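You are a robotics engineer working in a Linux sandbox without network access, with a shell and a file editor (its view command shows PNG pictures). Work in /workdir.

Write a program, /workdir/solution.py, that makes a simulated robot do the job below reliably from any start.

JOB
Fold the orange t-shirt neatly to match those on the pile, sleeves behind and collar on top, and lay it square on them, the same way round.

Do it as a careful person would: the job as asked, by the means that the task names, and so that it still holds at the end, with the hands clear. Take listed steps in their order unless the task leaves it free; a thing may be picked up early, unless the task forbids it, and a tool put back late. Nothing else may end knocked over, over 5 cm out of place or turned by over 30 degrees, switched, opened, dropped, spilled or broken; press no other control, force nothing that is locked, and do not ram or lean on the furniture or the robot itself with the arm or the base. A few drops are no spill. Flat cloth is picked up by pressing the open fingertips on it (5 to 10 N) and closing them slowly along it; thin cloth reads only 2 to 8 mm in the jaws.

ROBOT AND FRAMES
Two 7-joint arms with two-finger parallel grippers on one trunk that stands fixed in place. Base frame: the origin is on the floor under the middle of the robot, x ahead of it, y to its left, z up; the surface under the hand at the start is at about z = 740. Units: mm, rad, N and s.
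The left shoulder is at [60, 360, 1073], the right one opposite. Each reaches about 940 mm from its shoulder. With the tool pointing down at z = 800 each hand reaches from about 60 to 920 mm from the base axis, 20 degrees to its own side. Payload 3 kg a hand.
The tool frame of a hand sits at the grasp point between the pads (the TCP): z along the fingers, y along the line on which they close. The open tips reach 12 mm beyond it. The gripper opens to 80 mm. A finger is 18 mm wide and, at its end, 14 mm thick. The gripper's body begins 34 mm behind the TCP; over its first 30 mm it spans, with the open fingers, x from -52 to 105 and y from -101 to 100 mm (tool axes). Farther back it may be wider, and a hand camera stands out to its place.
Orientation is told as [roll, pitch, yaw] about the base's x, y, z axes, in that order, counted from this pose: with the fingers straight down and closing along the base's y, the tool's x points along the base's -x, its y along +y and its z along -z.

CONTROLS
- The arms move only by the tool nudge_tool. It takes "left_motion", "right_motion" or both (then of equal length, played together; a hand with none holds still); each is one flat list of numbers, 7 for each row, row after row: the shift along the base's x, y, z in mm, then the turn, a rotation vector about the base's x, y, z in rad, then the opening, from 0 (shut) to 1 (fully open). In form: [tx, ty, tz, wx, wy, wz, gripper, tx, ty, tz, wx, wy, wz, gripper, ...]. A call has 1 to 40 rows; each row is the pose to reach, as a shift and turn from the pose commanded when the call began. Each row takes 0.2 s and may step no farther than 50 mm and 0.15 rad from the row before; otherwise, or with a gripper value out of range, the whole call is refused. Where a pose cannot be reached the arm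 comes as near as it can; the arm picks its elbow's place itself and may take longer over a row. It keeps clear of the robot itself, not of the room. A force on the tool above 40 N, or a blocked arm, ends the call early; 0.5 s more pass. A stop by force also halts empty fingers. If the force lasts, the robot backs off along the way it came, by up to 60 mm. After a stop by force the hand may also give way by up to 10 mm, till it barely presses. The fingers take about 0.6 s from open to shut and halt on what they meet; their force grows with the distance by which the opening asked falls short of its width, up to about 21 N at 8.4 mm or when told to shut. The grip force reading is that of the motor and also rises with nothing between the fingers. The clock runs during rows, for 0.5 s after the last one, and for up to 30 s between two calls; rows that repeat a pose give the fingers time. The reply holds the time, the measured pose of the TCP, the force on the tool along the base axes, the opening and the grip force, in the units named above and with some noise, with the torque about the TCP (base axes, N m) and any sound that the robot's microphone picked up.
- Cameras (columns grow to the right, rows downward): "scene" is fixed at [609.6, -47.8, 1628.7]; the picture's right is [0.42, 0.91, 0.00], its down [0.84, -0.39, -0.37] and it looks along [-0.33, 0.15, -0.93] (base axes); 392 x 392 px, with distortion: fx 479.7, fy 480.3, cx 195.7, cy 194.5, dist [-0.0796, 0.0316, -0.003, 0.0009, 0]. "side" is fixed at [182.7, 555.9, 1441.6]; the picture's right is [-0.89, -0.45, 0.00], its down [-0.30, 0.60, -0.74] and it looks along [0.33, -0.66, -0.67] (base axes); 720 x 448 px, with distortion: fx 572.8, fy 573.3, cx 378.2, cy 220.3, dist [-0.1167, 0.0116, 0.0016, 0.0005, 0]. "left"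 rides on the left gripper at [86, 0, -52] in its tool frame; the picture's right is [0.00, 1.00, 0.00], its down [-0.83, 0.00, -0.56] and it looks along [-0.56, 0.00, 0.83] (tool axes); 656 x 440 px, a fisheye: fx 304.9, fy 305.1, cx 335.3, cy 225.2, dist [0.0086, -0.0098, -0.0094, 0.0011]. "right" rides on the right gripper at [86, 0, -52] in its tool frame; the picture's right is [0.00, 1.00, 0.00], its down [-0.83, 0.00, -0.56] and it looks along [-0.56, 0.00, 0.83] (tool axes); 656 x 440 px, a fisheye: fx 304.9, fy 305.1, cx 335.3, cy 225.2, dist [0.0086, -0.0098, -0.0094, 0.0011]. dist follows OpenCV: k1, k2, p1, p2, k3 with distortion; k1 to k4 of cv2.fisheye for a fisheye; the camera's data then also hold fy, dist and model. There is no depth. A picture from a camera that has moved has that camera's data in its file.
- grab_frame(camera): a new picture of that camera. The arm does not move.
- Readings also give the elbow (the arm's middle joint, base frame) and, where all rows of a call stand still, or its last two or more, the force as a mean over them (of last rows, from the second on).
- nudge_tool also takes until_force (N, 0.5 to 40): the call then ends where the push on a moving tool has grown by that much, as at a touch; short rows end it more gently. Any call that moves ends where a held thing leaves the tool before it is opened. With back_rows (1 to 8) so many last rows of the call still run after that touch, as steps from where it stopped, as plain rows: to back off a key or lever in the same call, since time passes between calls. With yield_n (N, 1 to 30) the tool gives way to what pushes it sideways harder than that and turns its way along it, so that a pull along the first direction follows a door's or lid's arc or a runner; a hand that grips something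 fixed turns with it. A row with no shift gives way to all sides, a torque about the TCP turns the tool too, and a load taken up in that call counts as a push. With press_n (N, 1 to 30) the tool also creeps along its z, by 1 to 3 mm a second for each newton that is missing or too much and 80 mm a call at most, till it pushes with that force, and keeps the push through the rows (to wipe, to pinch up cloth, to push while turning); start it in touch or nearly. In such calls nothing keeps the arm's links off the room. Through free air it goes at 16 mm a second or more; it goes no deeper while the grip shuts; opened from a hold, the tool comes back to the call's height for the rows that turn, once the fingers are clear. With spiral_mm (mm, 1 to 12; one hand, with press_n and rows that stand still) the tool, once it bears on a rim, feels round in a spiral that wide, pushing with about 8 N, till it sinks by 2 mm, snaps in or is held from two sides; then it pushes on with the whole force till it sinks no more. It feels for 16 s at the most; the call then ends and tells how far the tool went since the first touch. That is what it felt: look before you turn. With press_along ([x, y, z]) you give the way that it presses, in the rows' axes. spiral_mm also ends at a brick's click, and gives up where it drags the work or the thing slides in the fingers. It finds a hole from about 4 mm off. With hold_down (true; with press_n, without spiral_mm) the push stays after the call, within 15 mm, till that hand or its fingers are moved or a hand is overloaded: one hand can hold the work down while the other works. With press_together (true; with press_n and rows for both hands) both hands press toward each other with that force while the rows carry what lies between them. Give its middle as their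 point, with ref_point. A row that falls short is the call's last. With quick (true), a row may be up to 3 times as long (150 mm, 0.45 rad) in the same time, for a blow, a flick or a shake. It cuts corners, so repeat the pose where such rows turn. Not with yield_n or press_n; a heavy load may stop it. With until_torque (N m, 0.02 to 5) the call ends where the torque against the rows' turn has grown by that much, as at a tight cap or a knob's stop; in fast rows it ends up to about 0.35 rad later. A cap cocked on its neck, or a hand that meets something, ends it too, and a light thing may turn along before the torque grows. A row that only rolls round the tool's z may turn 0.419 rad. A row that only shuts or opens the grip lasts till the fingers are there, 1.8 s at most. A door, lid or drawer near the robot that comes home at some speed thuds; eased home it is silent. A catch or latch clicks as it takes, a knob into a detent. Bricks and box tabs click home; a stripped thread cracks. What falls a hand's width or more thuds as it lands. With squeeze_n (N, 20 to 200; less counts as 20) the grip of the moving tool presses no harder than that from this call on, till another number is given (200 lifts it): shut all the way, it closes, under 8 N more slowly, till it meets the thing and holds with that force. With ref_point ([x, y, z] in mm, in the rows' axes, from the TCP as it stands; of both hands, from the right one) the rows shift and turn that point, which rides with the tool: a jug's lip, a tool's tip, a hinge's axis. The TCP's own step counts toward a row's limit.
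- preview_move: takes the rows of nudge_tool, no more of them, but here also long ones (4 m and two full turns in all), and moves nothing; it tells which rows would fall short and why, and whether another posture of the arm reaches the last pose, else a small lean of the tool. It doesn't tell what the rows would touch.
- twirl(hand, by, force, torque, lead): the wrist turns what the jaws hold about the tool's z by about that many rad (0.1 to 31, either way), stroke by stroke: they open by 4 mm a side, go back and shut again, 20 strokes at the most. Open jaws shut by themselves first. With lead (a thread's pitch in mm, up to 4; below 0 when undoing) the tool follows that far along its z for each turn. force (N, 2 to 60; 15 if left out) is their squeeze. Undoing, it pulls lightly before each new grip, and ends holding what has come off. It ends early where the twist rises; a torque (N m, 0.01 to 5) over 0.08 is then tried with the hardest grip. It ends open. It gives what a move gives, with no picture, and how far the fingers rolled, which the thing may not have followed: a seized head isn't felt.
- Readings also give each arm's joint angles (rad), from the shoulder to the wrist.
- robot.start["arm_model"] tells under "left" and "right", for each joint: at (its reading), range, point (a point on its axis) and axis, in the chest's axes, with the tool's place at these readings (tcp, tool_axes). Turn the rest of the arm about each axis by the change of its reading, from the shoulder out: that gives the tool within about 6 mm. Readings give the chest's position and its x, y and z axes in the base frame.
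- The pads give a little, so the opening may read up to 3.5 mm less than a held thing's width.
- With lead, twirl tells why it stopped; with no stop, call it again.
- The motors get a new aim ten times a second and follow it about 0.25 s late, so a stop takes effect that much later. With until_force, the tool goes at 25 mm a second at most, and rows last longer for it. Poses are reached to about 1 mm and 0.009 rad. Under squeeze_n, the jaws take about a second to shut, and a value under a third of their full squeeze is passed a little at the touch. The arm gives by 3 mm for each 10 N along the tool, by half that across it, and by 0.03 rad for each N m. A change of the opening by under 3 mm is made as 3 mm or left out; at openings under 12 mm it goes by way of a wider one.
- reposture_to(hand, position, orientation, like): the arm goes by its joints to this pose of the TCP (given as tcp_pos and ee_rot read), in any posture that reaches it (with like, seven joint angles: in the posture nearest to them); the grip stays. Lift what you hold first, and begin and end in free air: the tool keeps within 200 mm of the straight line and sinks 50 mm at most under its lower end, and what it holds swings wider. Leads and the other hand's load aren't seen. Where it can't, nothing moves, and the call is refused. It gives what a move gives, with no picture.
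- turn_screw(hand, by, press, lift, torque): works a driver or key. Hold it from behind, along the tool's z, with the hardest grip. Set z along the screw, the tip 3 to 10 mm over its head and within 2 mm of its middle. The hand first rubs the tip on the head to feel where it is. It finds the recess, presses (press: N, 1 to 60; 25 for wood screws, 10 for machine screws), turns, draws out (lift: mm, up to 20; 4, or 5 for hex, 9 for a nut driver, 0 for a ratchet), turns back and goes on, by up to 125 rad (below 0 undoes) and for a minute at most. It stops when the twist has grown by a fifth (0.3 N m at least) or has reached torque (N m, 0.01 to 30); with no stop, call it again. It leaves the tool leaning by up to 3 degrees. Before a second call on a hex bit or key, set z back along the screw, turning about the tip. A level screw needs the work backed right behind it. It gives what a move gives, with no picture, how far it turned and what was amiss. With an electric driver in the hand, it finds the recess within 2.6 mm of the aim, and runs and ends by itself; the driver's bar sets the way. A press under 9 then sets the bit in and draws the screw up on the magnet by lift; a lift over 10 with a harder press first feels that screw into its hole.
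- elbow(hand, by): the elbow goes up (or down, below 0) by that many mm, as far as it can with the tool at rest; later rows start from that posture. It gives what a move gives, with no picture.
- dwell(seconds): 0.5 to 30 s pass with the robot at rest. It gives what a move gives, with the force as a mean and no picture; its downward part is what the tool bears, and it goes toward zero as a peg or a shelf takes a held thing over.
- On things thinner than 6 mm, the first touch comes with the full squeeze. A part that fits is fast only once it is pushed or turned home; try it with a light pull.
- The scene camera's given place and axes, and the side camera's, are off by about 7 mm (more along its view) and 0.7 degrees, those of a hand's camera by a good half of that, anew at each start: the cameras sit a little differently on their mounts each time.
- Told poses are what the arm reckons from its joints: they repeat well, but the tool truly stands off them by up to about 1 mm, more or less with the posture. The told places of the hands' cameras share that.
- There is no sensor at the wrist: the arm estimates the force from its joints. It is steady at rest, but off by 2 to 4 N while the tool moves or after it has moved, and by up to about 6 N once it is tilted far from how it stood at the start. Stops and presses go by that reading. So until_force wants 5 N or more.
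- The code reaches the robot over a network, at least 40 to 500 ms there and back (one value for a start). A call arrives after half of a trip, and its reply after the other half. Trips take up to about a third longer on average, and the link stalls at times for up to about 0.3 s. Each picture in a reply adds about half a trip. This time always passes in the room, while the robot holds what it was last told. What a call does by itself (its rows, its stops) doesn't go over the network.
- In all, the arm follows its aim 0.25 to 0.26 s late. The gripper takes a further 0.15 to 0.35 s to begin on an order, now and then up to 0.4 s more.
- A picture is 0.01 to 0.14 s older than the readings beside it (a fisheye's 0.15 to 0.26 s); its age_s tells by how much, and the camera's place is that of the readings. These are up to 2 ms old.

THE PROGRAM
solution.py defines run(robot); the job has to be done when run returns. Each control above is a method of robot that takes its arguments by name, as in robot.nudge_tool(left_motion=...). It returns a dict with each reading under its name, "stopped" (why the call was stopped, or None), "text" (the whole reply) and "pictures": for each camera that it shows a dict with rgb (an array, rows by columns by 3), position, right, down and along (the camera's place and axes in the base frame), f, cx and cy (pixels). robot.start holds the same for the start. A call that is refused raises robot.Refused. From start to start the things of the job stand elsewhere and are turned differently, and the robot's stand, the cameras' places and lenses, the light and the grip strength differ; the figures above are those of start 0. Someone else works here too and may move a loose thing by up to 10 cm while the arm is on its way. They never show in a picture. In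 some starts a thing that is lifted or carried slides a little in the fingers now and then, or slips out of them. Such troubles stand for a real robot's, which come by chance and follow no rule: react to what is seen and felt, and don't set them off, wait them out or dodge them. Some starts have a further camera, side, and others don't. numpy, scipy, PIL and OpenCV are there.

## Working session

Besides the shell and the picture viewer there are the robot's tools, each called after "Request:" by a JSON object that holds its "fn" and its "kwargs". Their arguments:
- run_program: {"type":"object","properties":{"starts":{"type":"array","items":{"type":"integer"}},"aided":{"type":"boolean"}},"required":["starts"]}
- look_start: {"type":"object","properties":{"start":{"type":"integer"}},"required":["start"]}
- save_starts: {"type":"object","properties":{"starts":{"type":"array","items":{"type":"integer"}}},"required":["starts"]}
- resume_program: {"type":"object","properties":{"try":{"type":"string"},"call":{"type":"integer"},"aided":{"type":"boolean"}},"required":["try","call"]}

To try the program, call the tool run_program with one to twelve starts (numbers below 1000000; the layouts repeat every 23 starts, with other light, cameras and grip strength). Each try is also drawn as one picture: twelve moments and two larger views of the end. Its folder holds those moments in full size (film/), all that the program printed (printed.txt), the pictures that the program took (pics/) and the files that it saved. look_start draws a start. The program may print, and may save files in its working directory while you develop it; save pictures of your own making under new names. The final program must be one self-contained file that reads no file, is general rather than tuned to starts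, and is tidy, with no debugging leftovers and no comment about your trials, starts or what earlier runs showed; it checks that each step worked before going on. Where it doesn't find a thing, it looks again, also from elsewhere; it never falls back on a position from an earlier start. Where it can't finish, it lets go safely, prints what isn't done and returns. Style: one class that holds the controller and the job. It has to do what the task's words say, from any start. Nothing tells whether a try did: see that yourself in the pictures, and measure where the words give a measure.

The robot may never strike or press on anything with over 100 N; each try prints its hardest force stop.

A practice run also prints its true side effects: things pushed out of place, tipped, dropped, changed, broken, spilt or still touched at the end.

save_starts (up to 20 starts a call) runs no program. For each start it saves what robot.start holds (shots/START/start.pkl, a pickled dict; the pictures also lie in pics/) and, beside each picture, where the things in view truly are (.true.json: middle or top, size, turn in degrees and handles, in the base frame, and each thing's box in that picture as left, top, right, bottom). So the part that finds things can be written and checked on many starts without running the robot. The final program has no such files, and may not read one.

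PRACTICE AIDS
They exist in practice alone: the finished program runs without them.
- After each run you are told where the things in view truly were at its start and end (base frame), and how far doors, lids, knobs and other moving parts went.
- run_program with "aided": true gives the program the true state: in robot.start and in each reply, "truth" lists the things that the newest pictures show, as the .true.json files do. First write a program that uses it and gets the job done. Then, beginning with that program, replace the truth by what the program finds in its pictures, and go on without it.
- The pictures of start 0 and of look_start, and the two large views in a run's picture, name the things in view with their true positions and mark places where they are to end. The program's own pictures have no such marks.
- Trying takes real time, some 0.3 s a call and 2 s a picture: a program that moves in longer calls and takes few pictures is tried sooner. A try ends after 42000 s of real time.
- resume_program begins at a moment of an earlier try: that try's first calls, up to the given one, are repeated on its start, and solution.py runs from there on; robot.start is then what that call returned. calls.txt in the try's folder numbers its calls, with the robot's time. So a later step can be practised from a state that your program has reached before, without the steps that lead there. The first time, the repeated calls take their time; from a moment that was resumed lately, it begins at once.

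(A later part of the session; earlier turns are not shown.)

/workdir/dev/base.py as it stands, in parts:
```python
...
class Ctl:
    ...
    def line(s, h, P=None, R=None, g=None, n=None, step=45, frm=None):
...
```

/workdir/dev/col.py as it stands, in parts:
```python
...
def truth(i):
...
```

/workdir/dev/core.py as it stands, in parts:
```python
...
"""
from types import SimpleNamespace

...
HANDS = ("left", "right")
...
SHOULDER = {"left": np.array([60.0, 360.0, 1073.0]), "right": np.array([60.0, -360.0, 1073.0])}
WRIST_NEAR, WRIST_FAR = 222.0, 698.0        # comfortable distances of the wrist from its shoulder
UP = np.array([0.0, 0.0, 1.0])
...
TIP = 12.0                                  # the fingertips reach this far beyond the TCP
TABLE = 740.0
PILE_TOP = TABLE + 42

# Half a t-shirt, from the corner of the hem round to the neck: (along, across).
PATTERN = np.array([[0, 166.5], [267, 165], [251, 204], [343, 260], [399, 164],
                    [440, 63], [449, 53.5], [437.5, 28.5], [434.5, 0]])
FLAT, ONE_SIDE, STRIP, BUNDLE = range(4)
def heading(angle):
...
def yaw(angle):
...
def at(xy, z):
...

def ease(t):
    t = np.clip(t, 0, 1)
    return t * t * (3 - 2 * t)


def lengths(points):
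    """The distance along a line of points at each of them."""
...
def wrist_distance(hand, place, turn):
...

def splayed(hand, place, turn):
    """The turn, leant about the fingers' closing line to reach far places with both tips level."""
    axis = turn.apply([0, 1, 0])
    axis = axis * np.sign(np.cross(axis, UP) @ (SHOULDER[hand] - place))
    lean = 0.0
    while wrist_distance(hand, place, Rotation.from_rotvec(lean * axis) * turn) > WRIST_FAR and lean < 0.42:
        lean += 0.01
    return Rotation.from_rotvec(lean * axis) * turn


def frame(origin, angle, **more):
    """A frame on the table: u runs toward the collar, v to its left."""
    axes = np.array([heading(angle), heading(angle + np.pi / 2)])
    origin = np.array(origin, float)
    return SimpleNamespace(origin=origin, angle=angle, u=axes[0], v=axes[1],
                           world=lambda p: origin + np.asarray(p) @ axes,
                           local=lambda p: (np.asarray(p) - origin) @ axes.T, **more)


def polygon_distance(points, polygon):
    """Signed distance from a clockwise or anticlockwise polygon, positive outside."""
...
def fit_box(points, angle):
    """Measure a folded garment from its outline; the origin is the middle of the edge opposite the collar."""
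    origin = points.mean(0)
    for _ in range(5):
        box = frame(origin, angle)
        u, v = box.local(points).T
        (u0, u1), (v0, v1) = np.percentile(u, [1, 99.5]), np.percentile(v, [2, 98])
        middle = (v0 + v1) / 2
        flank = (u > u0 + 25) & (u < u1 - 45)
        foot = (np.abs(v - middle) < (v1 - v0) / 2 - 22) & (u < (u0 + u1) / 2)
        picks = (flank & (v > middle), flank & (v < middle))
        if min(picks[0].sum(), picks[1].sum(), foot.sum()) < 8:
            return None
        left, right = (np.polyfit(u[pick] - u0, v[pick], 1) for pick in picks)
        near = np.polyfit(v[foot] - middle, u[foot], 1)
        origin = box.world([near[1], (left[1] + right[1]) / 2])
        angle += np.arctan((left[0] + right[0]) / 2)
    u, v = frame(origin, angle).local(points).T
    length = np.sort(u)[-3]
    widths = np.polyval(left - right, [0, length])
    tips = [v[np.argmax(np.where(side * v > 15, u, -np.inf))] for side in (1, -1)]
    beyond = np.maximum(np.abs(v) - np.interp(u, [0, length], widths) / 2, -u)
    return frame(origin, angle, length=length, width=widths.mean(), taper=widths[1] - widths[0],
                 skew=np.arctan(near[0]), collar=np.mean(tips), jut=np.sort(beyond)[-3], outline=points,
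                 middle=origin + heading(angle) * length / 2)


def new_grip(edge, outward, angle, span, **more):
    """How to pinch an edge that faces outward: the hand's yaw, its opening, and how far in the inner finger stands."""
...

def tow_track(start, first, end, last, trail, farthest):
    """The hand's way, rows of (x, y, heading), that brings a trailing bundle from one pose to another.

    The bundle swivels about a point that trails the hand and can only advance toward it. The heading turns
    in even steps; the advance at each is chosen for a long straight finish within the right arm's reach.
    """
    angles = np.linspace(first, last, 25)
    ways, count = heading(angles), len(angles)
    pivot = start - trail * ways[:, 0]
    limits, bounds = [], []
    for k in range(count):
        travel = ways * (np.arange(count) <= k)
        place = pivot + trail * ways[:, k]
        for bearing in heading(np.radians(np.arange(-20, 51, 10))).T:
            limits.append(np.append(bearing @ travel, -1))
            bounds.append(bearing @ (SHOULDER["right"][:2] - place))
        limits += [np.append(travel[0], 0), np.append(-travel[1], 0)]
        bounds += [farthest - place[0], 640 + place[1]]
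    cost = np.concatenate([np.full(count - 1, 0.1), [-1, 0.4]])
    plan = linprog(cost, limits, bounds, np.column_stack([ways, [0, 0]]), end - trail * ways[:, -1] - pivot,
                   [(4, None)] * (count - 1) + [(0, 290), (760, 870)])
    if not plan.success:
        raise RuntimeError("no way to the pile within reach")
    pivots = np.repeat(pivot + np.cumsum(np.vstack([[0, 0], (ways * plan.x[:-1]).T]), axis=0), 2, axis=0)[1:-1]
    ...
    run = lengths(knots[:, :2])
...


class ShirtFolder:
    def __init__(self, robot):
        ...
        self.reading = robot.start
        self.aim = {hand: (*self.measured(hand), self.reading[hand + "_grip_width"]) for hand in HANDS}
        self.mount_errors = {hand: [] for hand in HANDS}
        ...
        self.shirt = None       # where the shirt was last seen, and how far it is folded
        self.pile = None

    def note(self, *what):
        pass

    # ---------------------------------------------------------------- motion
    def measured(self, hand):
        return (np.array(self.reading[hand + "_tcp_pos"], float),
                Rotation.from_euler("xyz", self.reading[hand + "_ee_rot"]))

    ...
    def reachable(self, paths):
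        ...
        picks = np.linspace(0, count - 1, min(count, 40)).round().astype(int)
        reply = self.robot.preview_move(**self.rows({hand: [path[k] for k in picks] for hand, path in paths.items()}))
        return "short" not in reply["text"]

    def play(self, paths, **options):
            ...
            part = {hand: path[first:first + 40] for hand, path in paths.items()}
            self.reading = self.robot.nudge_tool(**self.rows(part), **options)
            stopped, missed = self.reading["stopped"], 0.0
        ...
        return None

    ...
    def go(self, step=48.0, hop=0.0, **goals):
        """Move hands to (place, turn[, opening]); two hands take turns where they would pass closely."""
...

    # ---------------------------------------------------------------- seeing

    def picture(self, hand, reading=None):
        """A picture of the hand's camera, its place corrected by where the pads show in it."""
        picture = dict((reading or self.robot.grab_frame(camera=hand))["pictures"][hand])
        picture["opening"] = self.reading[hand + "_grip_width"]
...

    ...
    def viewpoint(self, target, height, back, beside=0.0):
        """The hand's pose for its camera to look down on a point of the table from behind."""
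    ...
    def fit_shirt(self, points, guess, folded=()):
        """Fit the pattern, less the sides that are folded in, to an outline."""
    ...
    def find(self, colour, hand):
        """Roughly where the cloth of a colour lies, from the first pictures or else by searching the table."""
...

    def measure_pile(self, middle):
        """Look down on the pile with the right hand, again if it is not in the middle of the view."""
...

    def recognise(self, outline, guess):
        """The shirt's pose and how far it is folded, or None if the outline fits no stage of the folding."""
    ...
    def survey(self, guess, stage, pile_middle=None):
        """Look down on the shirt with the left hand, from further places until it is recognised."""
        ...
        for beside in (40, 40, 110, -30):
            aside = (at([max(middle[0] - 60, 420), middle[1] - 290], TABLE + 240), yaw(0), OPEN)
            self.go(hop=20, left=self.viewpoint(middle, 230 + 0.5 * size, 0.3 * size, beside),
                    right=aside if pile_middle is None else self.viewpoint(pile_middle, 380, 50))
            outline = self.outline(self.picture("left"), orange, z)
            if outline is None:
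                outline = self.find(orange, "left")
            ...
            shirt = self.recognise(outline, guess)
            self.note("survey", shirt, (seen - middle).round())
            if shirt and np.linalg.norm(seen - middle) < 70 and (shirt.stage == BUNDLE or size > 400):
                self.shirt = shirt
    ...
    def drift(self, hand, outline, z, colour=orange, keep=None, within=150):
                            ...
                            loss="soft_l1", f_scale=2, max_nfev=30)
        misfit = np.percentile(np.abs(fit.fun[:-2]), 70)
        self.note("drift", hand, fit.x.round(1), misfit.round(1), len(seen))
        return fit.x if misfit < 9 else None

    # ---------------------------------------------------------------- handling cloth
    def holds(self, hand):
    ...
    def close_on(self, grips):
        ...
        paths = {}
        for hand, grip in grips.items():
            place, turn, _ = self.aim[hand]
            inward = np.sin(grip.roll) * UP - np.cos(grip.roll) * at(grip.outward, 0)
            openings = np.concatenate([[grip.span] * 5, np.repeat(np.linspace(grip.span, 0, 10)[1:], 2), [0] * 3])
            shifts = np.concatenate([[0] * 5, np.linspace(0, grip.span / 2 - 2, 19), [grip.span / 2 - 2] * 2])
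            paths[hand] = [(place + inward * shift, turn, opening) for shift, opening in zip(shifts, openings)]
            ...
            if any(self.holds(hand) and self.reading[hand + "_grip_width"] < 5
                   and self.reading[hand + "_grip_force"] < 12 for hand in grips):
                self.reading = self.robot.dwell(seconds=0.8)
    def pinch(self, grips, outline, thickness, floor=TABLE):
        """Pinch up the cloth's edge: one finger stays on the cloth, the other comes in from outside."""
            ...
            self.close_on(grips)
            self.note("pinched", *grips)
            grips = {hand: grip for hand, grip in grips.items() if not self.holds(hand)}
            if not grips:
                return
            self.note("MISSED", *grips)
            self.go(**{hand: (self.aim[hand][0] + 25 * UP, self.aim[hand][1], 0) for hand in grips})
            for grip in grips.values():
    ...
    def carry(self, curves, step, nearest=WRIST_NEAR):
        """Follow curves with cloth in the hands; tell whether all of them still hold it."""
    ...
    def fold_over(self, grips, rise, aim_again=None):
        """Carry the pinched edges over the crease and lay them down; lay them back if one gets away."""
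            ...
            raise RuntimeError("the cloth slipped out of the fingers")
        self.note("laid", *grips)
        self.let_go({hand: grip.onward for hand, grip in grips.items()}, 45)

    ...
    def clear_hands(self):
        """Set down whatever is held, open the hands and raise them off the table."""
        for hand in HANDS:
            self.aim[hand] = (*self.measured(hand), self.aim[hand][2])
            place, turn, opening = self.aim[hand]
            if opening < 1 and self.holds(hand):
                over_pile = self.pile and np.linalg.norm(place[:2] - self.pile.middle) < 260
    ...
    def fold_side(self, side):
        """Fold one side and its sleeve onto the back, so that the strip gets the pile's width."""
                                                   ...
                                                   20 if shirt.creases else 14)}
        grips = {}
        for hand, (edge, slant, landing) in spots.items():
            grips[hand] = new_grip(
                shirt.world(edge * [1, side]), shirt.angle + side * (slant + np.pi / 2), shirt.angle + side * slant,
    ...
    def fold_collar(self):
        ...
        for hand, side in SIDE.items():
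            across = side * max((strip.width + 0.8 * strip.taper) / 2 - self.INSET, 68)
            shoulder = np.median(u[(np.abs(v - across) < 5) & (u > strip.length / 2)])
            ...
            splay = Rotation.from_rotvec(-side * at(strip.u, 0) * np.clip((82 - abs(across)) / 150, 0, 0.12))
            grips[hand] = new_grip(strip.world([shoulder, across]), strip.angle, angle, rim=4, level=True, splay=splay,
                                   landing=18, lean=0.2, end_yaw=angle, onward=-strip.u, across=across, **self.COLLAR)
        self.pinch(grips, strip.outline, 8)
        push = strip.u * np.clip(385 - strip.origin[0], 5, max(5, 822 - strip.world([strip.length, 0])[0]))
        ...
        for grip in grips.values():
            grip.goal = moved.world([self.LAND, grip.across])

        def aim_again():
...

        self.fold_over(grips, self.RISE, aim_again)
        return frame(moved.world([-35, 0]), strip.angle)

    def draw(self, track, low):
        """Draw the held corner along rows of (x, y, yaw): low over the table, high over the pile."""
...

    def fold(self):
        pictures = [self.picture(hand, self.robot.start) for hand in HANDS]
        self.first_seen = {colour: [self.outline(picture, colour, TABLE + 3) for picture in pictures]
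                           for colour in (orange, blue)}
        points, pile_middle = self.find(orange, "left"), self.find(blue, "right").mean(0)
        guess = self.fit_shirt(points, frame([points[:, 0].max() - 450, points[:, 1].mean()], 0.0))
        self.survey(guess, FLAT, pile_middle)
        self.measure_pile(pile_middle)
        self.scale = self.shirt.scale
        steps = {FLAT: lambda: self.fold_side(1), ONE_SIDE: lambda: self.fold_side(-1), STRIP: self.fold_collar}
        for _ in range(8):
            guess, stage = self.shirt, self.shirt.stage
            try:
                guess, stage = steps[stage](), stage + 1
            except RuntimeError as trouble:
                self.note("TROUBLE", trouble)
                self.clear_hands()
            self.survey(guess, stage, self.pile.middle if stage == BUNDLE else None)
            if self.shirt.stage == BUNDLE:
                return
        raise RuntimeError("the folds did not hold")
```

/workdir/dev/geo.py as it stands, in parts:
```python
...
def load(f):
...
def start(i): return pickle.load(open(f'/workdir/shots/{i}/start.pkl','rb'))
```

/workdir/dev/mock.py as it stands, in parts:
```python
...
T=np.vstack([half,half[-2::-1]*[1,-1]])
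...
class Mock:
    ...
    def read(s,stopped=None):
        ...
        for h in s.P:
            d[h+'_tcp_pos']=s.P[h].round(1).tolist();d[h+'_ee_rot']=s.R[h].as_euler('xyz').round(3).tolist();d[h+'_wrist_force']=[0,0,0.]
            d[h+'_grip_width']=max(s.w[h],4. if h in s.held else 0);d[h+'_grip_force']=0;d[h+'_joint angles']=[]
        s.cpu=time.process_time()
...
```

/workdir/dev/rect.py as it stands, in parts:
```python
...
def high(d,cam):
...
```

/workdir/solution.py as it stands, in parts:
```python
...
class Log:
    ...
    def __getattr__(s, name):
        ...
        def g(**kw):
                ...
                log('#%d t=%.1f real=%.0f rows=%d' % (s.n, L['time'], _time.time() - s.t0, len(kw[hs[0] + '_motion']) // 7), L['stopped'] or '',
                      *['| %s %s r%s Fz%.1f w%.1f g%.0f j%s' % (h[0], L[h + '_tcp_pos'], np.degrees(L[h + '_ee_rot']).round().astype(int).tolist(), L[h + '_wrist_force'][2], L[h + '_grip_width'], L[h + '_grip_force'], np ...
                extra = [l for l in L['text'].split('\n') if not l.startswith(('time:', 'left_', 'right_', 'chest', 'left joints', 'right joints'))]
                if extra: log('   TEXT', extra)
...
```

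```bash
cd /workdir && cp dev/core.py dev/core_r4.py && python3 - <<'E'
s=open('dev/core.py').read()
def rep(a,b,n=1):
    global s
    assert s.count(a)==n,(a,s.count(a))
    s=s.replace(a,b)
def between(a,b,new):
    global s
    i=s.index(a);j=s.index(b,i) if b else len(s)
    s=s[:i]+new+s[j:]
rep('222.0, 698.0 ','222.0, 705.0 ')
between('def splayed(','def frame(','''def splayed(hand, place, turn):
    """The turn, leant about the fingers' closing line where that reaches a far place with both tips level."""
    axis, back = turn.apply([0, 1, 0]), at(SHOULDER[hand] - place, 0)
    gain = np.cross(axis, UP) @ back / np.linalg.norm(back)
    lean = Rotation.identity()
    while abs(gain) > 0.4 and wrist_distance(hand, place, lean * turn) > WRIST_FAR and lean.magnitude() < 0.4:
        lean = Rotation.from_rotvec(0.01 * np.sign(gain) * axis) * lean
    return lean * turn


''')
rep('''def ease(t):''','''def wrapped(angle, lowest, period=2 * np.pi):
    return (angle - lowest) % period + lowest


def ease(t):''')
rep('''                 skew=np.arctan(near[0]), collar=np.mean(tips), jut=np.sort(beyond)[-3], outline=points,
                 middle=origin + heading(angle) * length / 2)
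''','''                 ragged=u[foot].std(), collar=np.mean(tips), jut=np.sort(beyond)[-3], outline=points,
                 middle=origin + heading(angle) * length / 2)


def find_box(points):
    """Measure a folded garment whichever way round it lies: of its short edges, the collar's is not straight."""
    angle = np.radians(cv2.minAreaRect(points.astype(np.float32))[2])
    boxes = [fit_box(points, wrapped(angle + k * np.pi / 2, -np.pi)) for k in range(4)]
    return min((box for box in boxes if box and box.length > box.width), key=lambda box: box.ragged, default=None)
''')
between('def tow_track(','class ShirtFolder','''def tow_track(start, end, angles, farthest):
    """The hand's way, rows of (x, y, heading), that takes a trailing bundle through these headings, or None.

    The bundle swivels about a point that trails the hand and can only advance toward it. The advance at
    each heading is chosen for a long straight finish within the right arm's reach.
    """
    ways, count = heading(angles), len(angles)
    pivot = start - TRAIL * ways[:, 0]
    limits, bounds = [], []
    for k in range(count):
        travel = ways * (np.arange(count) <= k)
        place = pivot + TRAIL * ways[:, k]
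        for bearing in heading(np.radians(np.arange(-20, 51, 10))).T:
            limits.append(np.append(bearing @ travel, -1))
            bounds.append(bearing @ (SHOULDER["right"][:2] - place))
        limits += [np.append(travel[0], 0), np.append(-travel[1], 0)]
        bounds += [farthest - place[0], 640 + place[1]]
    cost = np.concatenate([np.full(count - 1, 0.1), [-1, 0.4]])
    plan = linprog(cost, limits, bounds, np.column_stack([ways, [0, 0]]), end - TRAIL * ways[:, -1] - pivot,
                   [(4, None)] * (count - 1) + [(0, 290), (760, 870)])
    if not plan.success:
        return None
    pivots = np.repeat(pivot + np.cumsum(np.vstack([[0, 0], (ways * plan.x[:-1]).T]), axis=0), 2, axis=0)[1:-1]
    knots = np.column_stack([pivots + TRAIL * np.repeat(ways.T, 2, axis=0), np.repeat(angles, 2)])
    run = lengths(knots[:, :2])
    steps = np.arange(-40, run[-1] + 45, 5)
    return np.column_stack([gaussian_filter1d(np.interp(steps, run, column), 3, mode="nearest") for column in knots.T])


''')
rep('''PILE_TOP = TABLE + 42
''','''PILE_TOP = TABLE + 42
TRAIL = 165.0                               # a towed bundle swivels about a point this far behind the hand
SLANT = 0.61                                # towed by a corner, it travels at this angle to its length
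''')
rep('''        self.pile = None

    def note(self, *what):
        pass
''','''        self.pile = None
        self.first_seen = {}
        self.troubles = (RuntimeError, robot.Refused)
''')
rep('''    # ---------------------------------------------------------------- seeing
''','''    def untwist(self, hand):
        """Bring the raised arm's elbow back over its shoulder, where the two upper joints have wound apart."""
        turn, tilt, twist, bend, _, wrist, _ = self.reading[hand + "_joint angles"]
        if abs(twist) > 0.8:
            place, orientation, _ = self.aim[hand]
            like = [turn + twist, tilt * np.cos(twist), 0.0, bend, 0.0, wrist, turn + twist]
            with suppress(self.robot.Refused):
                self.reading = self.robot.reposture_to(hand=hand, position=place.tolist(), like=np.array(like).tolist(),
                                                       orientation=orientation.as_euler("xyz").tolist())

    # ---------------------------------------------------------------- seeing
''')
rep('from types import SimpleNamespace','from contextlib import suppress\nfrom types import SimpleNamespace')
between('    def measure_pile(','    def recognise(','''    def measure(self, colour, middle):
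        """Look down on a folded shirt with the right hand, again if it is not in the middle of the view."""
        for height in (380, 380, 440, 440):
            view = self.viewpoint(middle, height, 50)
            if np.linalg.norm(self.aim["right"][0] - view[0]) > 5:
                self.go(hop=30, right=view)
            z = PILE_TOP - 8
            if colour is orange:
                z = np.interp(np.linalg.norm(middle - self.pile.middle), [70, 220], [PILE_TOP + 12, TABLE + 16])
            points = self.outline(self.picture("right"), colour, z)
            if points is None:
                middle = self.find(colour, "right").mean(0)
                continue
            box = find_box(points)
            found = box.middle if box else points.mean(0)
            if box and np.linalg.norm(found - middle) < 60 and box.jut < (30 if colour is orange else 12):
                return box
            middle = found
        raise RuntimeError(f"the folded {colour.__name__} shirt could not be measured")

''')
rep('[max(middle[0] - 60, 420), middle[1] - 290]','[590, middle[1] - 290]')
rep('''            outline = self.outline(self.picture("left"), orange, z)
''','''            for hand in HANDS:
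                self.untwist(hand)
            outline = self.outline(self.picture("left"), orange, z)
''')
rep('''            self.note("survey", shirt, (seen - middle).round())
''','')
rep('''        misfit = np.percentile(np.abs(fit.fun[:-2]), 70)
        self.note("drift", hand, fit.x.round(1), misfit.round(1), len(seen))
        return fit.x if misfit < 9 else None
''','''        return fit.x if np.percentile(np.abs(fit.fun[:-2]), 70) < 9 else None
''')
rep('''            self.note("pinched", *grips)
''','')
rep('''            self.note("MISSED", *grips)
''','')
rep('''        self.note("laid", *grips)
''','')
rep('''            for hand, grip in grips.items():
                drift = self.drift(hand, outline, floor + grip.rim)
''','''            for hand, grip in grips.items():
                if abs(self.reading[hand + "_joint angles"][0]) > 2.2:
                    raise RuntimeError("an arm is wound up")
                drift = self.drift(hand, outline, floor + grip.rim)
''')
rep('''        grips = {}
        for hand, (edge, slant, landing) in spots.items():
''','''        grips, seen = {}, shirt.local(shirt.outline) * [1, side]
        for hand, (edge, slant, landing) in spots.items():
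            if np.linalg.norm(seen - edge, axis=1).min() > 14:      # turned in: take the edge that is there
                level = seen[np.abs(seen[:, 0] - edge[0]) < 12]
                edge, slant = max(level, key=lambda point: point[1], default=edge), 0.0
''')
rep('- self.INSET, 68)','- 13, 68)')
rep('''            grips[hand] = new_grip(strip.world([shoulder, across]), strip.angle, angle, rim=4, level=True, splay=splay,
                                   landing=18, lean=0.2, end_yaw=angle, onward=-strip.u, across=across, **self.COLLAR)
''','''            grips[hand] = new_grip(strip.world([shoulder, across]), strip.angle, angle, span=45, roll=0.14, rim=4,
                                   level=True, splay=splay, landing=18, lean=0.2, end_yaw=angle, onward=-strip.u,
                                   across=across)
''')
rep('''            grip.goal = moved.world([self.LAND, grip.across])
''','''            grip.goal = moved.world([-30, grip.across - 6])     # hides the hem; the tow shifts this half leftward
''')
rep('self.fold_over(grips, self.RISE, aim_again)','self.fold_over(grips, 0.21, aim_again)')
rep("moved.world([-35, 0])","moved.world([-42, 0])")
between('    def draw(self',None,'''    def fold(self):
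        """Fold step by step, going on from whatever stage the shirt is seen in after each."""
        self.first_seen = {colour: [self.outline(self.picture(hand, self.robot.start), colour, TABLE + 3)
                                    for hand in HANDS] for colour in (orange, blue)}
        points, pile_middle = self.find(orange, "left"), self.find(blue, "right").mean(0)
        guess = self.fit_shirt(points, frame([points[:, 0].max() - 450, points[:, 1].mean()], 0.0))
        self.survey(guess, FLAT, pile_middle)
        self.pile, self.scale = self.measure(blue, pile_middle), self.shirt.scale
        steps = {FLAT: lambda: self.fold_side(1), ONE_SIDE: lambda: self.fold_side(-1), STRIP: self.fold_collar}
        for _ in range(7):
            guess, stage = self.shirt, self.shirt.stage
            try:
                guess, stage = steps[stage](), stage + 1
            except self.troubles:
                self.clear_hands()
            self.survey(guess, stage, self.pile.middle if stage == BUNDLE else None)
            if self.shirt.stage == BUNDLE:
                return
        raise RuntimeError("the folds did not hold")

    def target(self):
        """Where the bundle is to lie."""
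        return frame(self.pile.world([(self.pile.length - self.shirt.length) / 2 + 3, 0]), self.pile.angle)

    def offset(self):
        """How far the bundle's corners lie from their places, along or across the pile."""
        corners = np.array([[0, -0.5], [0, 0.5], [1, -0.5], [1, 0.5]]) * [self.shirt.length, self.shirt.width]
        return np.abs(self.target().local(self.shirt.world(corners)) - corners).max()

    def off_pile(self, points):
        half = np.array([self.pile.length, self.pile.width]) / 2
        return np.linalg.norm(np.maximum(np.abs(self.pile.local(points) - half * [1, 0]) - half, 0), axis=-1)

    def leading_edge(self):
        """The place on the bundle's edge to draw it by, the edge's outward angle, and the fingers' slant to it."""
        bundle, target = self.shirt, self.target()
        corner, side = bundle.width / 2 - bundle.taper / 4 - 4, bundle.width / 2
        spots = [([0, -corner], np.pi, 0.38), ([0, corner], np.pi, -0.38), ([0, 0], np.pi, 0.0)]
        spots += [([share * bundle.length, sign * side], sign * np.pi / 2, 0.0)
                  for share in (0.35, 0.6) for sign in (1, -1)]
        gains = [(target.world(spot) - bundle.world(spot)) @ heading(bundle.angle + facing + 2 * slant)
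                 for spot, facing, slant in spots]
        if max(gains) < 8 and self.offset() < 120:
            raise RuntimeError("no edge of the shirt leads toward its place")
        spot, facing, slant = spots[np.argmax(gains) if self.offset() < 120 else 0]
        nearest = np.linalg.norm(bundle.outline - bundle.world(spot), axis=1).argmin()
        return bundle.outline[nearest], bundle.angle + facing, slant

    def way_to_pile(self, start, end, turn):
        """The hand's way as rows of (x, y, turn so far): a swing from afar, else a straight line."""
        first, share = self.shirt.angle + np.pi + SLANT, np.linspace(0, 1, 25)
        farthest = max(820, self.pile.world([self.pile.length, 0])[0] + 210)
        for swerve in (0, 0.3, -0.3, 0.6, -0.6) if self.offset() >= 120 else ():
            track = tow_track(start, end, first + turn * share + swerve * np.sin(np.pi * share), farthest)
            if track is not None:
                return track - [0, 0, first]
        return np.linspace([*start, 0], [*end, turn], 60)

    def draw(self, poses):
        """Draw the held bundle along rows of (x, y, z, yaw)."""
        run = lengths(poses * [1, 1, 1, 100])

        def curve(t):
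            *place, angle = (np.interp(t * run[-1], run, column) for column in poses.T)
            return np.array(place), yaw(angle), 0.0

        if not self.carry({"right": curve}, 26, 190):
            raise RuntimeError("the folded shirt slipped out of the fingers")

    def tow(self):
        """Pinch the bundle's leading edge and draw it to its place: low over the table, high over the pile."""
        bundle, target = self.shirt, self.target()
        turn = wrapped(target.angle - bundle.angle, -1.5 * np.pi)
        edge, facing, slant = self.leading_edge()
        last_yaw = wrapped(facing + slant + turn + np.pi / 2, target.angle - 1.75, np.pi)
        grip = new_grip(edge, facing + slant, last_yaw - turn, span=50, roll=0.14, rim=20, level=True)
        floor = PILE_TOP if self.off_pile(edge - grip.bite * grip.outward) < 15 else TABLE
        self.pinch({"right": grip}, bundle.outline, 16, floor)

        # The fingers hold the middle of what they gathered, which lay nearer the edge than they stand now.
        held = self.aim["right"][0][:2]
        end = target.world(bundle.local(held - grip.drift + 16 * heading(facing)))
        lift = min(14 + 0.25 * np.linalg.norm(end - held), 58)
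        track = self.way_to_pile(held - 0.24 * lift * heading(facing + 2 * slant), end, turn)
        away, run = np.minimum.accumulate(self.off_pile(track[:, :2])), lengths(track[:, :2])
        heights = np.minimum(np.interp(ease((200 - away) / 140), [0, 1], [TABLE + 50, PILE_TOP + lift]),
                             PILE_TOP + 14 + np.sqrt(90 * (run[-1] - run)))
        poses = np.column_stack([track[:, :2], heights + TIP, grip.yaw + track[:, 2]])
        self.go(step=22, right=(poses[0, :3], yaw(grip.yaw)))
        before_pile = np.argmax(away < 50)
        if before_pile:
            self.draw(poses[:before_pile + 1])
            drift = self.drift("right", self.pile.outline, PILE_TOP - 12, blue, within=260)
            if drift is None or np.linalg.norm(drift) > 20:
                raise RuntimeError("the pile has moved")
        self.draw(poses[before_pile:])
        self.release(heading(facing + slant + turn), 44)

    def check_pile(self):
        """Measure the pile afresh, by the edges that show where the bundle lies on it."""
        if self.off_pile(self.shirt.outline).min() > 30:
            with suppress(RuntimeError):
                self.pile = self.measure(blue, self.pile.middle)
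                return
        drift = self.drift("right", self.pile.outline, PILE_TOP - 8, blue, within=500,
                           keep=lambda points: polygon_distance(points, self.shirt.outline[::3]) > 14)
        if drift is not None and np.linalg.norm(drift) > 8:
            self.pile = fit_box(self.pile.outline + drift, self.pile.angle)

    def stack(self):
        """Bring the bundle onto the pile, and draw it on until it is seen to lie square."""
        self.go(left=(at([480, self.shirt.origin[1] + 420], 1000), yaw(0)))
        self.check_pile()
        for _ in range(6):
            self.untwist("right")
            try:
                self.tow()
                near = self.pile.middle
            except self.troubles:
                self.clear_hands()
                near = self.aim["right"][0][:2]
            self.shirt = self.measure(orange, near)
            self.check_pile()
            if self.offset() < 20:
                return
        if self.offset() > 25:
            raise RuntimeError(f"it lies {self.offset():.0f} mm off its place on the pile")

    def check_fold(self):
        shirt, pile = self.shirt, self.pile
        if max(abs(shirt.length - pile.length), abs(shirt.width - pile.width)) > 25:
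            raise RuntimeError(f"it measures {shirt.length:.0f} by {shirt.width:.0f} mm, "
                               f"those on the pile {pile.length:.0f} by {pile.width:.0f} mm")
        if shirt.jut > 15 or abs(shirt.collar) > 20:
            raise RuntimeError("its halves lie askew")

    def work(self):
        steps = (("folded, nor laid on the pile", self.fold), ("laid square on the pile", self.stack),
                 ("folded neatly", self.check_fold))
        for outcome, step in steps:
            try:
                step()
            except self.troubles as trouble:
                print(f"Not done: the shirt is not {outcome}: {trouble}.")
                with suppress(*self.troubles):
                    self.clear_hands()
                return
        print("The shirt lies folded on the pile.")


def run(robot):
    ShirtFolder(robot).work()
''')
open('dev/core.py','w').write(s)
E
cat > dev/dbg2.py <<'E'

import time as _time, traceback as _tb
_LOG = open('log.txt', 'w', buffering=1)
def log(*a): print(*a, file=_LOG)
class Log:
    def __init__(s, r): s._r = r; s.start = r.start; s.Refused = r.Refused; s.t0 = _time.time(); s.n = 0; s.truth = r.start.get('truth')
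    def __getattr__(s, name):
        f = getattr(s._r, name)
        def g(**kw):
            s.n += 1
            try: L = f(**kw)
            except s.Refused as e: log('#%d' % s.n, name, 'REFUSED', e); raise
            if L.get('truth'): s.truth = L['truth']
            if name in ('nudge_tool', 'reposture_to'):
                hs = [h for h in HANDS if h + '_motion' in kw or kw.get('hand') == h]
                log('#%d t=%.1f real=%.0f rows=%s' % (s.n, L['time'], _time.time() - s.t0, len(kw[hs[0] + '_motion']) // 7 if name[0] == 'n' else 'REPOSTURE'), L['stopped'] or '',
                      *['| %s %s r%s Fz%.1f w%.1f g%.0f j%s' % (h[0], L[h + '_tcp_pos'], np.degrees(L[h + '_ee_rot']).round().astype(int).tolist(), L[h + '_wrist_force'][2], L[h + '_grip_width'], L[h + '_grip_force'], np.round(L[h + '_joint angles'], 1).tolist()) for h in hs])
                extra = [l for l in L['text'].split('\n') if not l.startswith(('time:', 'left_', 'right_', 'chest', 'left joints', 'right joints'))]
                if extra: log('   TEXT', extra)
            elif name == 'preview_move':
                if 'short' in L['text']: log('#%d' % s.n, 'preview', L['text'][:200].replace('\n', ' '))
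            else: log('#%d' % s.n, name, kw if name == 'grab_frame' else '')
            return L
        return g
def desc(o):
    return None if o is None else {k: ({a: b.round(1).tolist() for a, b in v.items()} if isinstance(v, dict) else np.round(np.degrees(v) if k in ('angle', 'skew') else v, 3 if k == 'scale' else 1).tolist()) for k, v in vars(o).items() if k not in ('u', 'v', 'world', 'local', 'outline', 'half', 'middle')}
def tr(robot):
    for t in robot.truth or []: log('   TRUTH', {k: v for k, v in t.items() if k != 'box'})
class Job(ShirtFolder):
    def recognise(s, *a):
        r = super().recognise(*a); log('   survey', desc(r)); tr(s.robot); return r
    def drift(s, hand, *a, **k):
        r = super().drift(hand, *a, **k); log('   drift', hand, None if r is None else r.round(1)); return r
    def close_on(s, grips):
        super().close_on(grips); log('   pinched', *grips, *['MISSED ' + h for h in grips if not s.holds(h)])
    def let_go(s, *a): log('   laid'); super().let_go(*a)
    def release(s, *a): log('   laid'); super().release(*a)
    def clear_hands(s): log('   TROUBLE', _tb.format_exc().strip().split('\n')[-1]); super().clear_hands()
    def measure(s, colour, middle):
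        r = super().measure(colour, middle); log('pile' if colour is blue else 'done', desc(r))
        if colour is orange:
            tr(s.robot); s.shirt = r; T = s.target()
            log('   RESULT off %.0f origin %s turn %.1f size %.0f x %.0f taper %.0f collar %.0f jut %.0f' % (s.offset(), T.local(r.origin).round(), np.degrees(wrapped(r.angle - T.angle, -np.pi)), r.length, r.width, r.taper, r.collar, r.jut))
        return r
    def leading_edge(s):
        r = super().leading_edge(); log('   edge', s.shirt.local(r[0]).round(), 'offset %.0f' % s.offset()); return r
    def way_to_pile(s, *a):
        r = super().way_to_pile(*a); log('   way', len(r), r[np.linspace(0, len(r) - 1, 6).astype(int)].round(1).tolist()); return r
def run(robot):
    try: Job(Log(robot)).work()
    except Exception as e:
        log(_tb.format_exc()); print('CRASH', repr(e)[:150])
E
python3 - <<'E'
s=open('/workdir/dev/mock.py').read()
s=s.replace("d[h+'_joint angles']=[]","d[h+'_joint angles']=[0.]*7")
open('/workdir/dev/mock.py','w').write(s)
E
cat dev/core.py dev/dbg2.py > solution.py; cd /tmp; for i in 0 1 11 8; do python3 /workdir/dev/mock.py $i; grep -E "RESULT|TROUBLE|edge|way" log.txt | cut -c1-220; done
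```

```text
Not done: the shirt is not laid square on the pile: it lies 32 mm off its place on the pile.
== start 0 time 328.5 cpu 4.5 calls 205 162
   edge [  0. -93.] offset 644
   way 235 [[538.7, 168.6, -0.0], [617.6, 42.1, -0.8], [755.5, -69.7, -1.2], [693.8, -205.7, -2.1], [525.7, -282.3, -2.7], [419.0, -440.3, -2.7]]
   RESULT off 29 origin [-29. -16.] turn 0.0 size 204 x 197 taper 2 collar 32 jut 1
   edge [72. 98.] offset 29
   way 60 [[399.5, -334.2, 0.0], [402.4, -325.0, -0.0], [405.5, -315.0, -0.0], [408.6, -305.0, -0.0], [411.7, -295.0, -0.0], [414.8, -285.0, -0.0]]
   RESULT off 37 origin [ 3. 37.] turn 0.0 size 204 x 197 taper 2 collar 2 jut 1
   edge [122. -99.] offset 37
   way 60 [[476.1, -342.6, 0.0], [482.5, -352.4, -0.0], [489.5, -363.0, -0.0], [496.5, -373.6, -0.0], [503.5, -384.3, -0.0], [510.5, -394.9, -0.0]]
   RESULT off 37 origin [ 16. -36.] turn -0.1 size 205 x 197 taper 2 collar -10 jut 1
   edge [-0. 94.] offset 37
   way 60 [[420.5, -328.5, 0.0], [410.8, -321.8, 0.0], [400.3, -314.6, 0.0], [389.7, -307.3, 0.0], [379.2, -300.1, 0.0], [368.6, -292.8, 0.0]]
   RESULT off 32 origin [-32.  18.] turn 0.1 size 204 x 197 taper 2 collar 13 jut 1
   edge [123. -99.] offset 32
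   way 60 [[451.0, -372.3, 0.0], [462.3, -376.5, -0.0], [474.5, -381.1, -0.0], [486.8, -385.7, -0.0], [499.1, -390.4, -0.0], [511.4, -395.0, -0.0]]
   RESULT off 233 origin [220. -36.] turn 180.0 size 205 x 196 taper -2 collar 2 jut 1
   edge [ -0. -94.] offset 233
   way 60 [[523.7, -295.0, 0.0], [505.1, -321.4, -0.6], [484.9, -350.2, -1.2], [464.6, -379.0, -1.9], [444.4, -407.8, -2.5], [424.1, -436.6, -3.1]]
   RESULT off 32 origin [-32. -17.] turn -0.2 size 204 x 196 taper -1 collar -13 jut 1
   TROUBLE RuntimeError: it lies 32 mm off its place on the pile
Not done: the shirt is not laid square on the pile: it lies 37 mm off its place on the pile.
== start 1 time 303.7 cpu 4.2 calls 189 183
   edge [  0. -93.] offset 616
   way 303 [[533.0, 141.0, -0.0], [735.8, 155.3, -0.5], [843.0, -32.1, -1.4], [882.0, -255.9, -2.0], [704.0, -291.7, -3.2], [486.0, -414.6, -3.3]]
   RESULT off 234 origin [176. -13.] turn -179.9 size 205 x 197 taper 7 collar -13 jut 1
   edge [ -1. -93.] offset 234
   way 60 [[596.8, -296.4, 0.0], [577.1, -317.9, -0.6], [555.5, -341.3, -1.2], [533.9, -364.7, -1.9], [512.3, -388.1, -2.5], [490.7, -411.5, -3.1]]
   RESULT off 32 origin [-32. -17.] turn -0.1 size 205 x 196 taper 5 collar -26 jut 1
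   edge [124.  98.] offset 32
   way 60 [[544.3, -311.4, 0.0], [553.6, -304.0, 0.0], [563.8, -295.8, 0.0], [573.9, -287.6, 0.0], [584.1, -279.5, 0.0], [594.2, -271.3, 0.0]]
   RESULT off 37 origin [16. 36.] turn 0.1 size 205 x 197 taper 6 collar -19 jut 1
   edge [ -1. -93.] offset 37
   way 60 [[528.8, -361.0, 0.0], [521.7, -370.4, -0.0], [514.0, -380.7, -0.0], [506.3, -391.0, -0.0], [498.5, -401.2, -0.0], [490.8, -411.5, -0.0]]
   RESULT off 32 origin [-32. -17.] turn -0.1 size 205 x 197 taper 5 collar -27 jut 1
   edge [123.  98.] offset 32
   way 60 [[543.7, -311.8, 0.0], [553.0, -304.2, 0.0], [563.2, -295.9, 0.0], [573.4, -287.6, 0.0], [583.5, -279.2, 0.0], [593.7, -270.9, 0.0]]
   RESULT off 233 origin [220.  37.] turn -179.9 size 205 x 197 taper -7 collar 15 jut 1
   edge [  1. -99.] offset 233
   TROUBLE RuntimeError: the shirt has moved
   RESULT off 37 origin [16. 37.] turn 0.0 size 205 x 196 taper 7 collar 4 jut 1
   TROUBLE RuntimeError: it lies 37 mm off its place on the pile
Not done: the shirt is not laid square on the pile: it lies 32 mm off its place on the pile.
== start 11 time 345.1 cpu 4.4 calls 207 166
   edge [ -1. -93.] offset 620
   way 255 [[530.7, 103.4, -0.0], [597.4, -52.9, -1.1], [751.7, -205.2, -1.4], [674.4, -335.5, -2.4], [470.9, -335.9, -3.3], [300.1, -459.1, -3.3]]
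   RESULT off 30 origin [-29. -14.] turn -0.1 size 204 x 199 taper 1 collar -32 jut 1
   edge [122.  99.] offset 30
   way 60 [[354.9, -349.2, 0.0], [363.4, -341.8, 0.0], [372.6, -333.6, 0.0], [381.9, -325.4, 0.0], [391.1, -317.3, 0.0], [400.4, -309.1, 0.0]]
   RESULT off 37 origin [17. 37.] turn -0.0 size 205 x 198 taper 2 collar -26 jut 1
   edge [ -0. -95.] offset 37
   way 60 [[343.8, -406.0, 0.0], [336.8, -415.6, 0.0], [329.2, -426.1, 0.0], [321.6, -436.6, 0.0], [314.0, -447.1, 0.0], [306.4, -457.6, 0.0]]
   RESULT off 241 origin [169. -15.] turn -179.5 size 205 x 199 taper -3 collar -8 jut 1
   edge [  1. -96.] offset 241
   way 60 [[396.0, -334.9, 0.0], [379.6, -357.9, -0.6], [361.8, -383.0, -1.2], [343.9, -408.1, -1.9], [326.1, -433.2, -2.5], [308.2, -458.3, -3.1]]
   RESULT off 238 origin [172. -17.] turn 179.8 size 205 x 199 taper 1 collar -26 jut 1
   edge [ -0. -96.] offset 238
   way 60 [[400.4, -336.5, 0.0], [382.9, -359.2, -0.6], [363.9, -384.0, -1.2], [344.8, -408.8, -1.9], [325.8, -433.6, -2.5], [306.7, -458.4, -3.1]]
   RESULT off 238 origin [172. -17.] turn -180.0 size 205 x 198 taper -2 collar -6 jut 2
   edge [  1. -96.] offset 238
   way 60 [[399.4, -335.6, 0.0], [382.3, -358.6, -0.6], [363.7, -383.7, -1.2], [345.1, -408.8, -1.9], [326.4, -433.9, -2.5], [307.8, -459.0, -3.1]]
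   RESULT off 32 origin [-32. -17.] turn 0.1 size 205 x 198 taper -2 collar 38 jut 1
   TROUBLE RuntimeError: it lies 32 mm off its place on the pile
Not done: the shirt is not laid square on the pile: it lies 37 mm off its place on the pile.
== start 8 time 321.2 cpu 4.6 calls 205 170
   edge [  0. -95.] offset 635
   way 269 [[534.3, -7.0, -0.0], [714.7, 56.8, -0.2], [818.2, -91.5, -1.2], [863.4, -282.4, -1.8], [676.6, -371.7, -2.8], [561.8, -570.4, -2.8]]
   RESULT off 29 origin [-29. -15.] turn 0.2 size 204 x 202 taper 3 collar -28 jut 1
   edge [ 72. 100.] offset 29
   way 60 [[531.7, -460.6, 0.0], [534.1, -451.4, -0.0], [536.7, -441.3, -0.0], [539.4, -431.3, -0.0], [542.0, -421.2, -0.0], [544.6, -411.2, -0.0]]
   RESULT off 37 origin [ 3. 37.] turn -0.0 size 204 x 202 taper 3 collar -35 jut 1
   edge [  72. -100.] offset 37
   way 60 [[577.6, -482.8, 0.0], [582.5, -493.2, 0.0], [587.9, -504.5, 0.0], [593.3, -515.9, 0.0], [598.6, -527.3, 0.0], [604.0, -538.6, 0.0]]
   RESULT off 37 origin [  3. -37.] turn -0.0 size 204 x 202 taper 3 collar 6 jut 1
   edge [123. 101.] offset 37
   way 60 [[604.8, -450.5, 0.0], [602.1, -439.0, 0.0], [599.1, -426.5, 0.0], [596.2, -413.9, 0.0], [593.2, -401.4, 0.0], [590.3, -388.8, 0.0]]
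   RESULT off 38 origin [16. 38.] turn -0.0 size 205 x 202 taper 3 collar -16 jut 1
   edge [  0. -97.] offset 38
   way 60 [[577.4, -503.9, 0.0], [575.5, -515.5, 0.0], [573.5, -528.2, 0.0], [571.4, -540.9, 0.0], [569.4, -553.6, 0.0], [567.3, -566.3, 0.0]]
   RESULT off 32 origin [-32. -17.] turn 0.1 size 205 x 201 taper 3 collar -32 jut 1
   edge [ 72. 100.] offset 32
   way 60 [[531.0, -464.7, 0.0], [533.6, -454.9, -0.0], [536.4, -444.1, -0.0], [539.2, -433.4, -0.0], [541.9, -422.6, -0.0], [544.7, -411.9, -0.0]]
   RESULT off 37 origin [ 3. 37.] turn -0.0 size 204 x 202 taper 3 collar -35 jut 1
   TROUBLE RuntimeError: it lies 37 mm off its place on the pile
```

```bash
cd /workdir && python3 - <<'E'
import sys,glob,ast; sys.path.insert(0,'dev')
import numpy as np
from core import *
from rect import load,high
from col import truth
j=ShirtFolder.__new__(ShirtFolder)
for d in sorted(glob.glob('runs/01[01]_start*')):
    s=int(d.split('start')[1]);b=truth(s)['folded blue t-shirt'];out=[]
    F=high(d,'right')
    for f,col,z in [(f,blue,774) for f in F[:2]]+[(f,orange,794) for f in F[2:][-1:]]:
        p=load(f);p['opening']=80
        pts=j.outline(p,col,z)
        if pts is None: continue
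        a=np.radians(cv2.minAreaRect(pts.astype(np.float32))[2])
        B=[fit_box(pts,a+k*np.pi/2) for k in range(4)];B=sorted([x for x in B if x and x.length>x.width],key=lambda x:x.ragged)
        if B: out.append('%s %.0f %s'%(col.__name__,np.degrees(wrapped(B[0].angle-np.radians(b['yaw']+90),-np.pi)),[round(float(x.ragged),1) for x in B]))
    print(d[5:],*out,sep=' | ')
E
```

```text
010_start0 | blue 1 [1.2, 3.4] | blue 1 [1.4, 3.6] | orange 3 [1.8, 3.8]
010_start1 | blue 1 [1.1, 3.3]
010_start11 | blue 1 [1.3, 3.3] | blue 1 [1.2, 3.3]
010_start12 | blue 1 [1.0, 3.5]
010_start17 | blue 0 [1.1, 3.5] | blue 0 [1.4, 3.5]
010_start18 | blue 1 [1.3, 3.5] | blue 1 [1.2, 3.4] | orange 5 [1.2, 4.9]
010_start19 | blue 1 [1.3, 3.6] | blue 1 [1.4, 3.6] | orange -178 [1.1, 1.7]
010_start21 | blue 1 [1.2, 3.4] | blue 1 [1.3, 3.5]
010_start22 | blue 1 [1.3, 3.4]
010_start3 | blue 0 [1.2, 3.7] | blue 0 [1.2, 3.7] | orange 2 [1.1, 1.6]
010_start6 | blue 1 [1.3, 3.4]
010_start8 | blue 1 [1.4, 3.4] | blue 1 [1.2, 3.4] | orange 7 [3.4, 5.0]
011_start0 | blue 1 [1.3, 3.6] | blue 1 [1.3, 3.6] | orange -1 [0.7, 4.0]
011_start1 | blue 1 [1.2, 3.4] | blue 1 [1.3, 3.5] | orange 2 [1.8, 4.5]
011_start11 | blue 1 [1.4, 3.5] | blue 1 [1.1, 3.3] | orange 1 [2.1, 4.7]
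011_start12 | blue 1 [1.1, 3.5] | blue 1 [1.2, 3.5] | orange 4 [2.0, 4.8]
011_start17 | blue -0 [1.3, 3.4] | blue 0 [1.3, 3.6] | orange 0 [3.8, 7.1]
011_start18 | blue 1 [1.2, 3.5] | blue 1 [1.4, 3.4] | orange -2 [1.3, 5.0]
011_start19 | blue 1 [1.3, 3.6] | blue 1 [1.2, 3.7] | orange 3 [1.9, 3.2]
011_start21 | blue 1 [1.2, 3.4] | blue 1 [1.3, 3.5] | orange 4 [2.5, 5.0]
011_start22 | blue 1 [1.3, 3.5]
011_start3 | blue 0 [1.3, 3.7] | blue 0 [1.3, 3.7] | orange -4 [2.5, 3.5]
011_start6 | blue 1 [1.2, 3.4] | blue 1 [1.2, 3.5] | orange -3 [1.4, 5.4]
011_start8 | blue 1 [1.3, 3.4] | blue 1 [1.2, 3.5] | orange -0 [1.5, 3.3]
```

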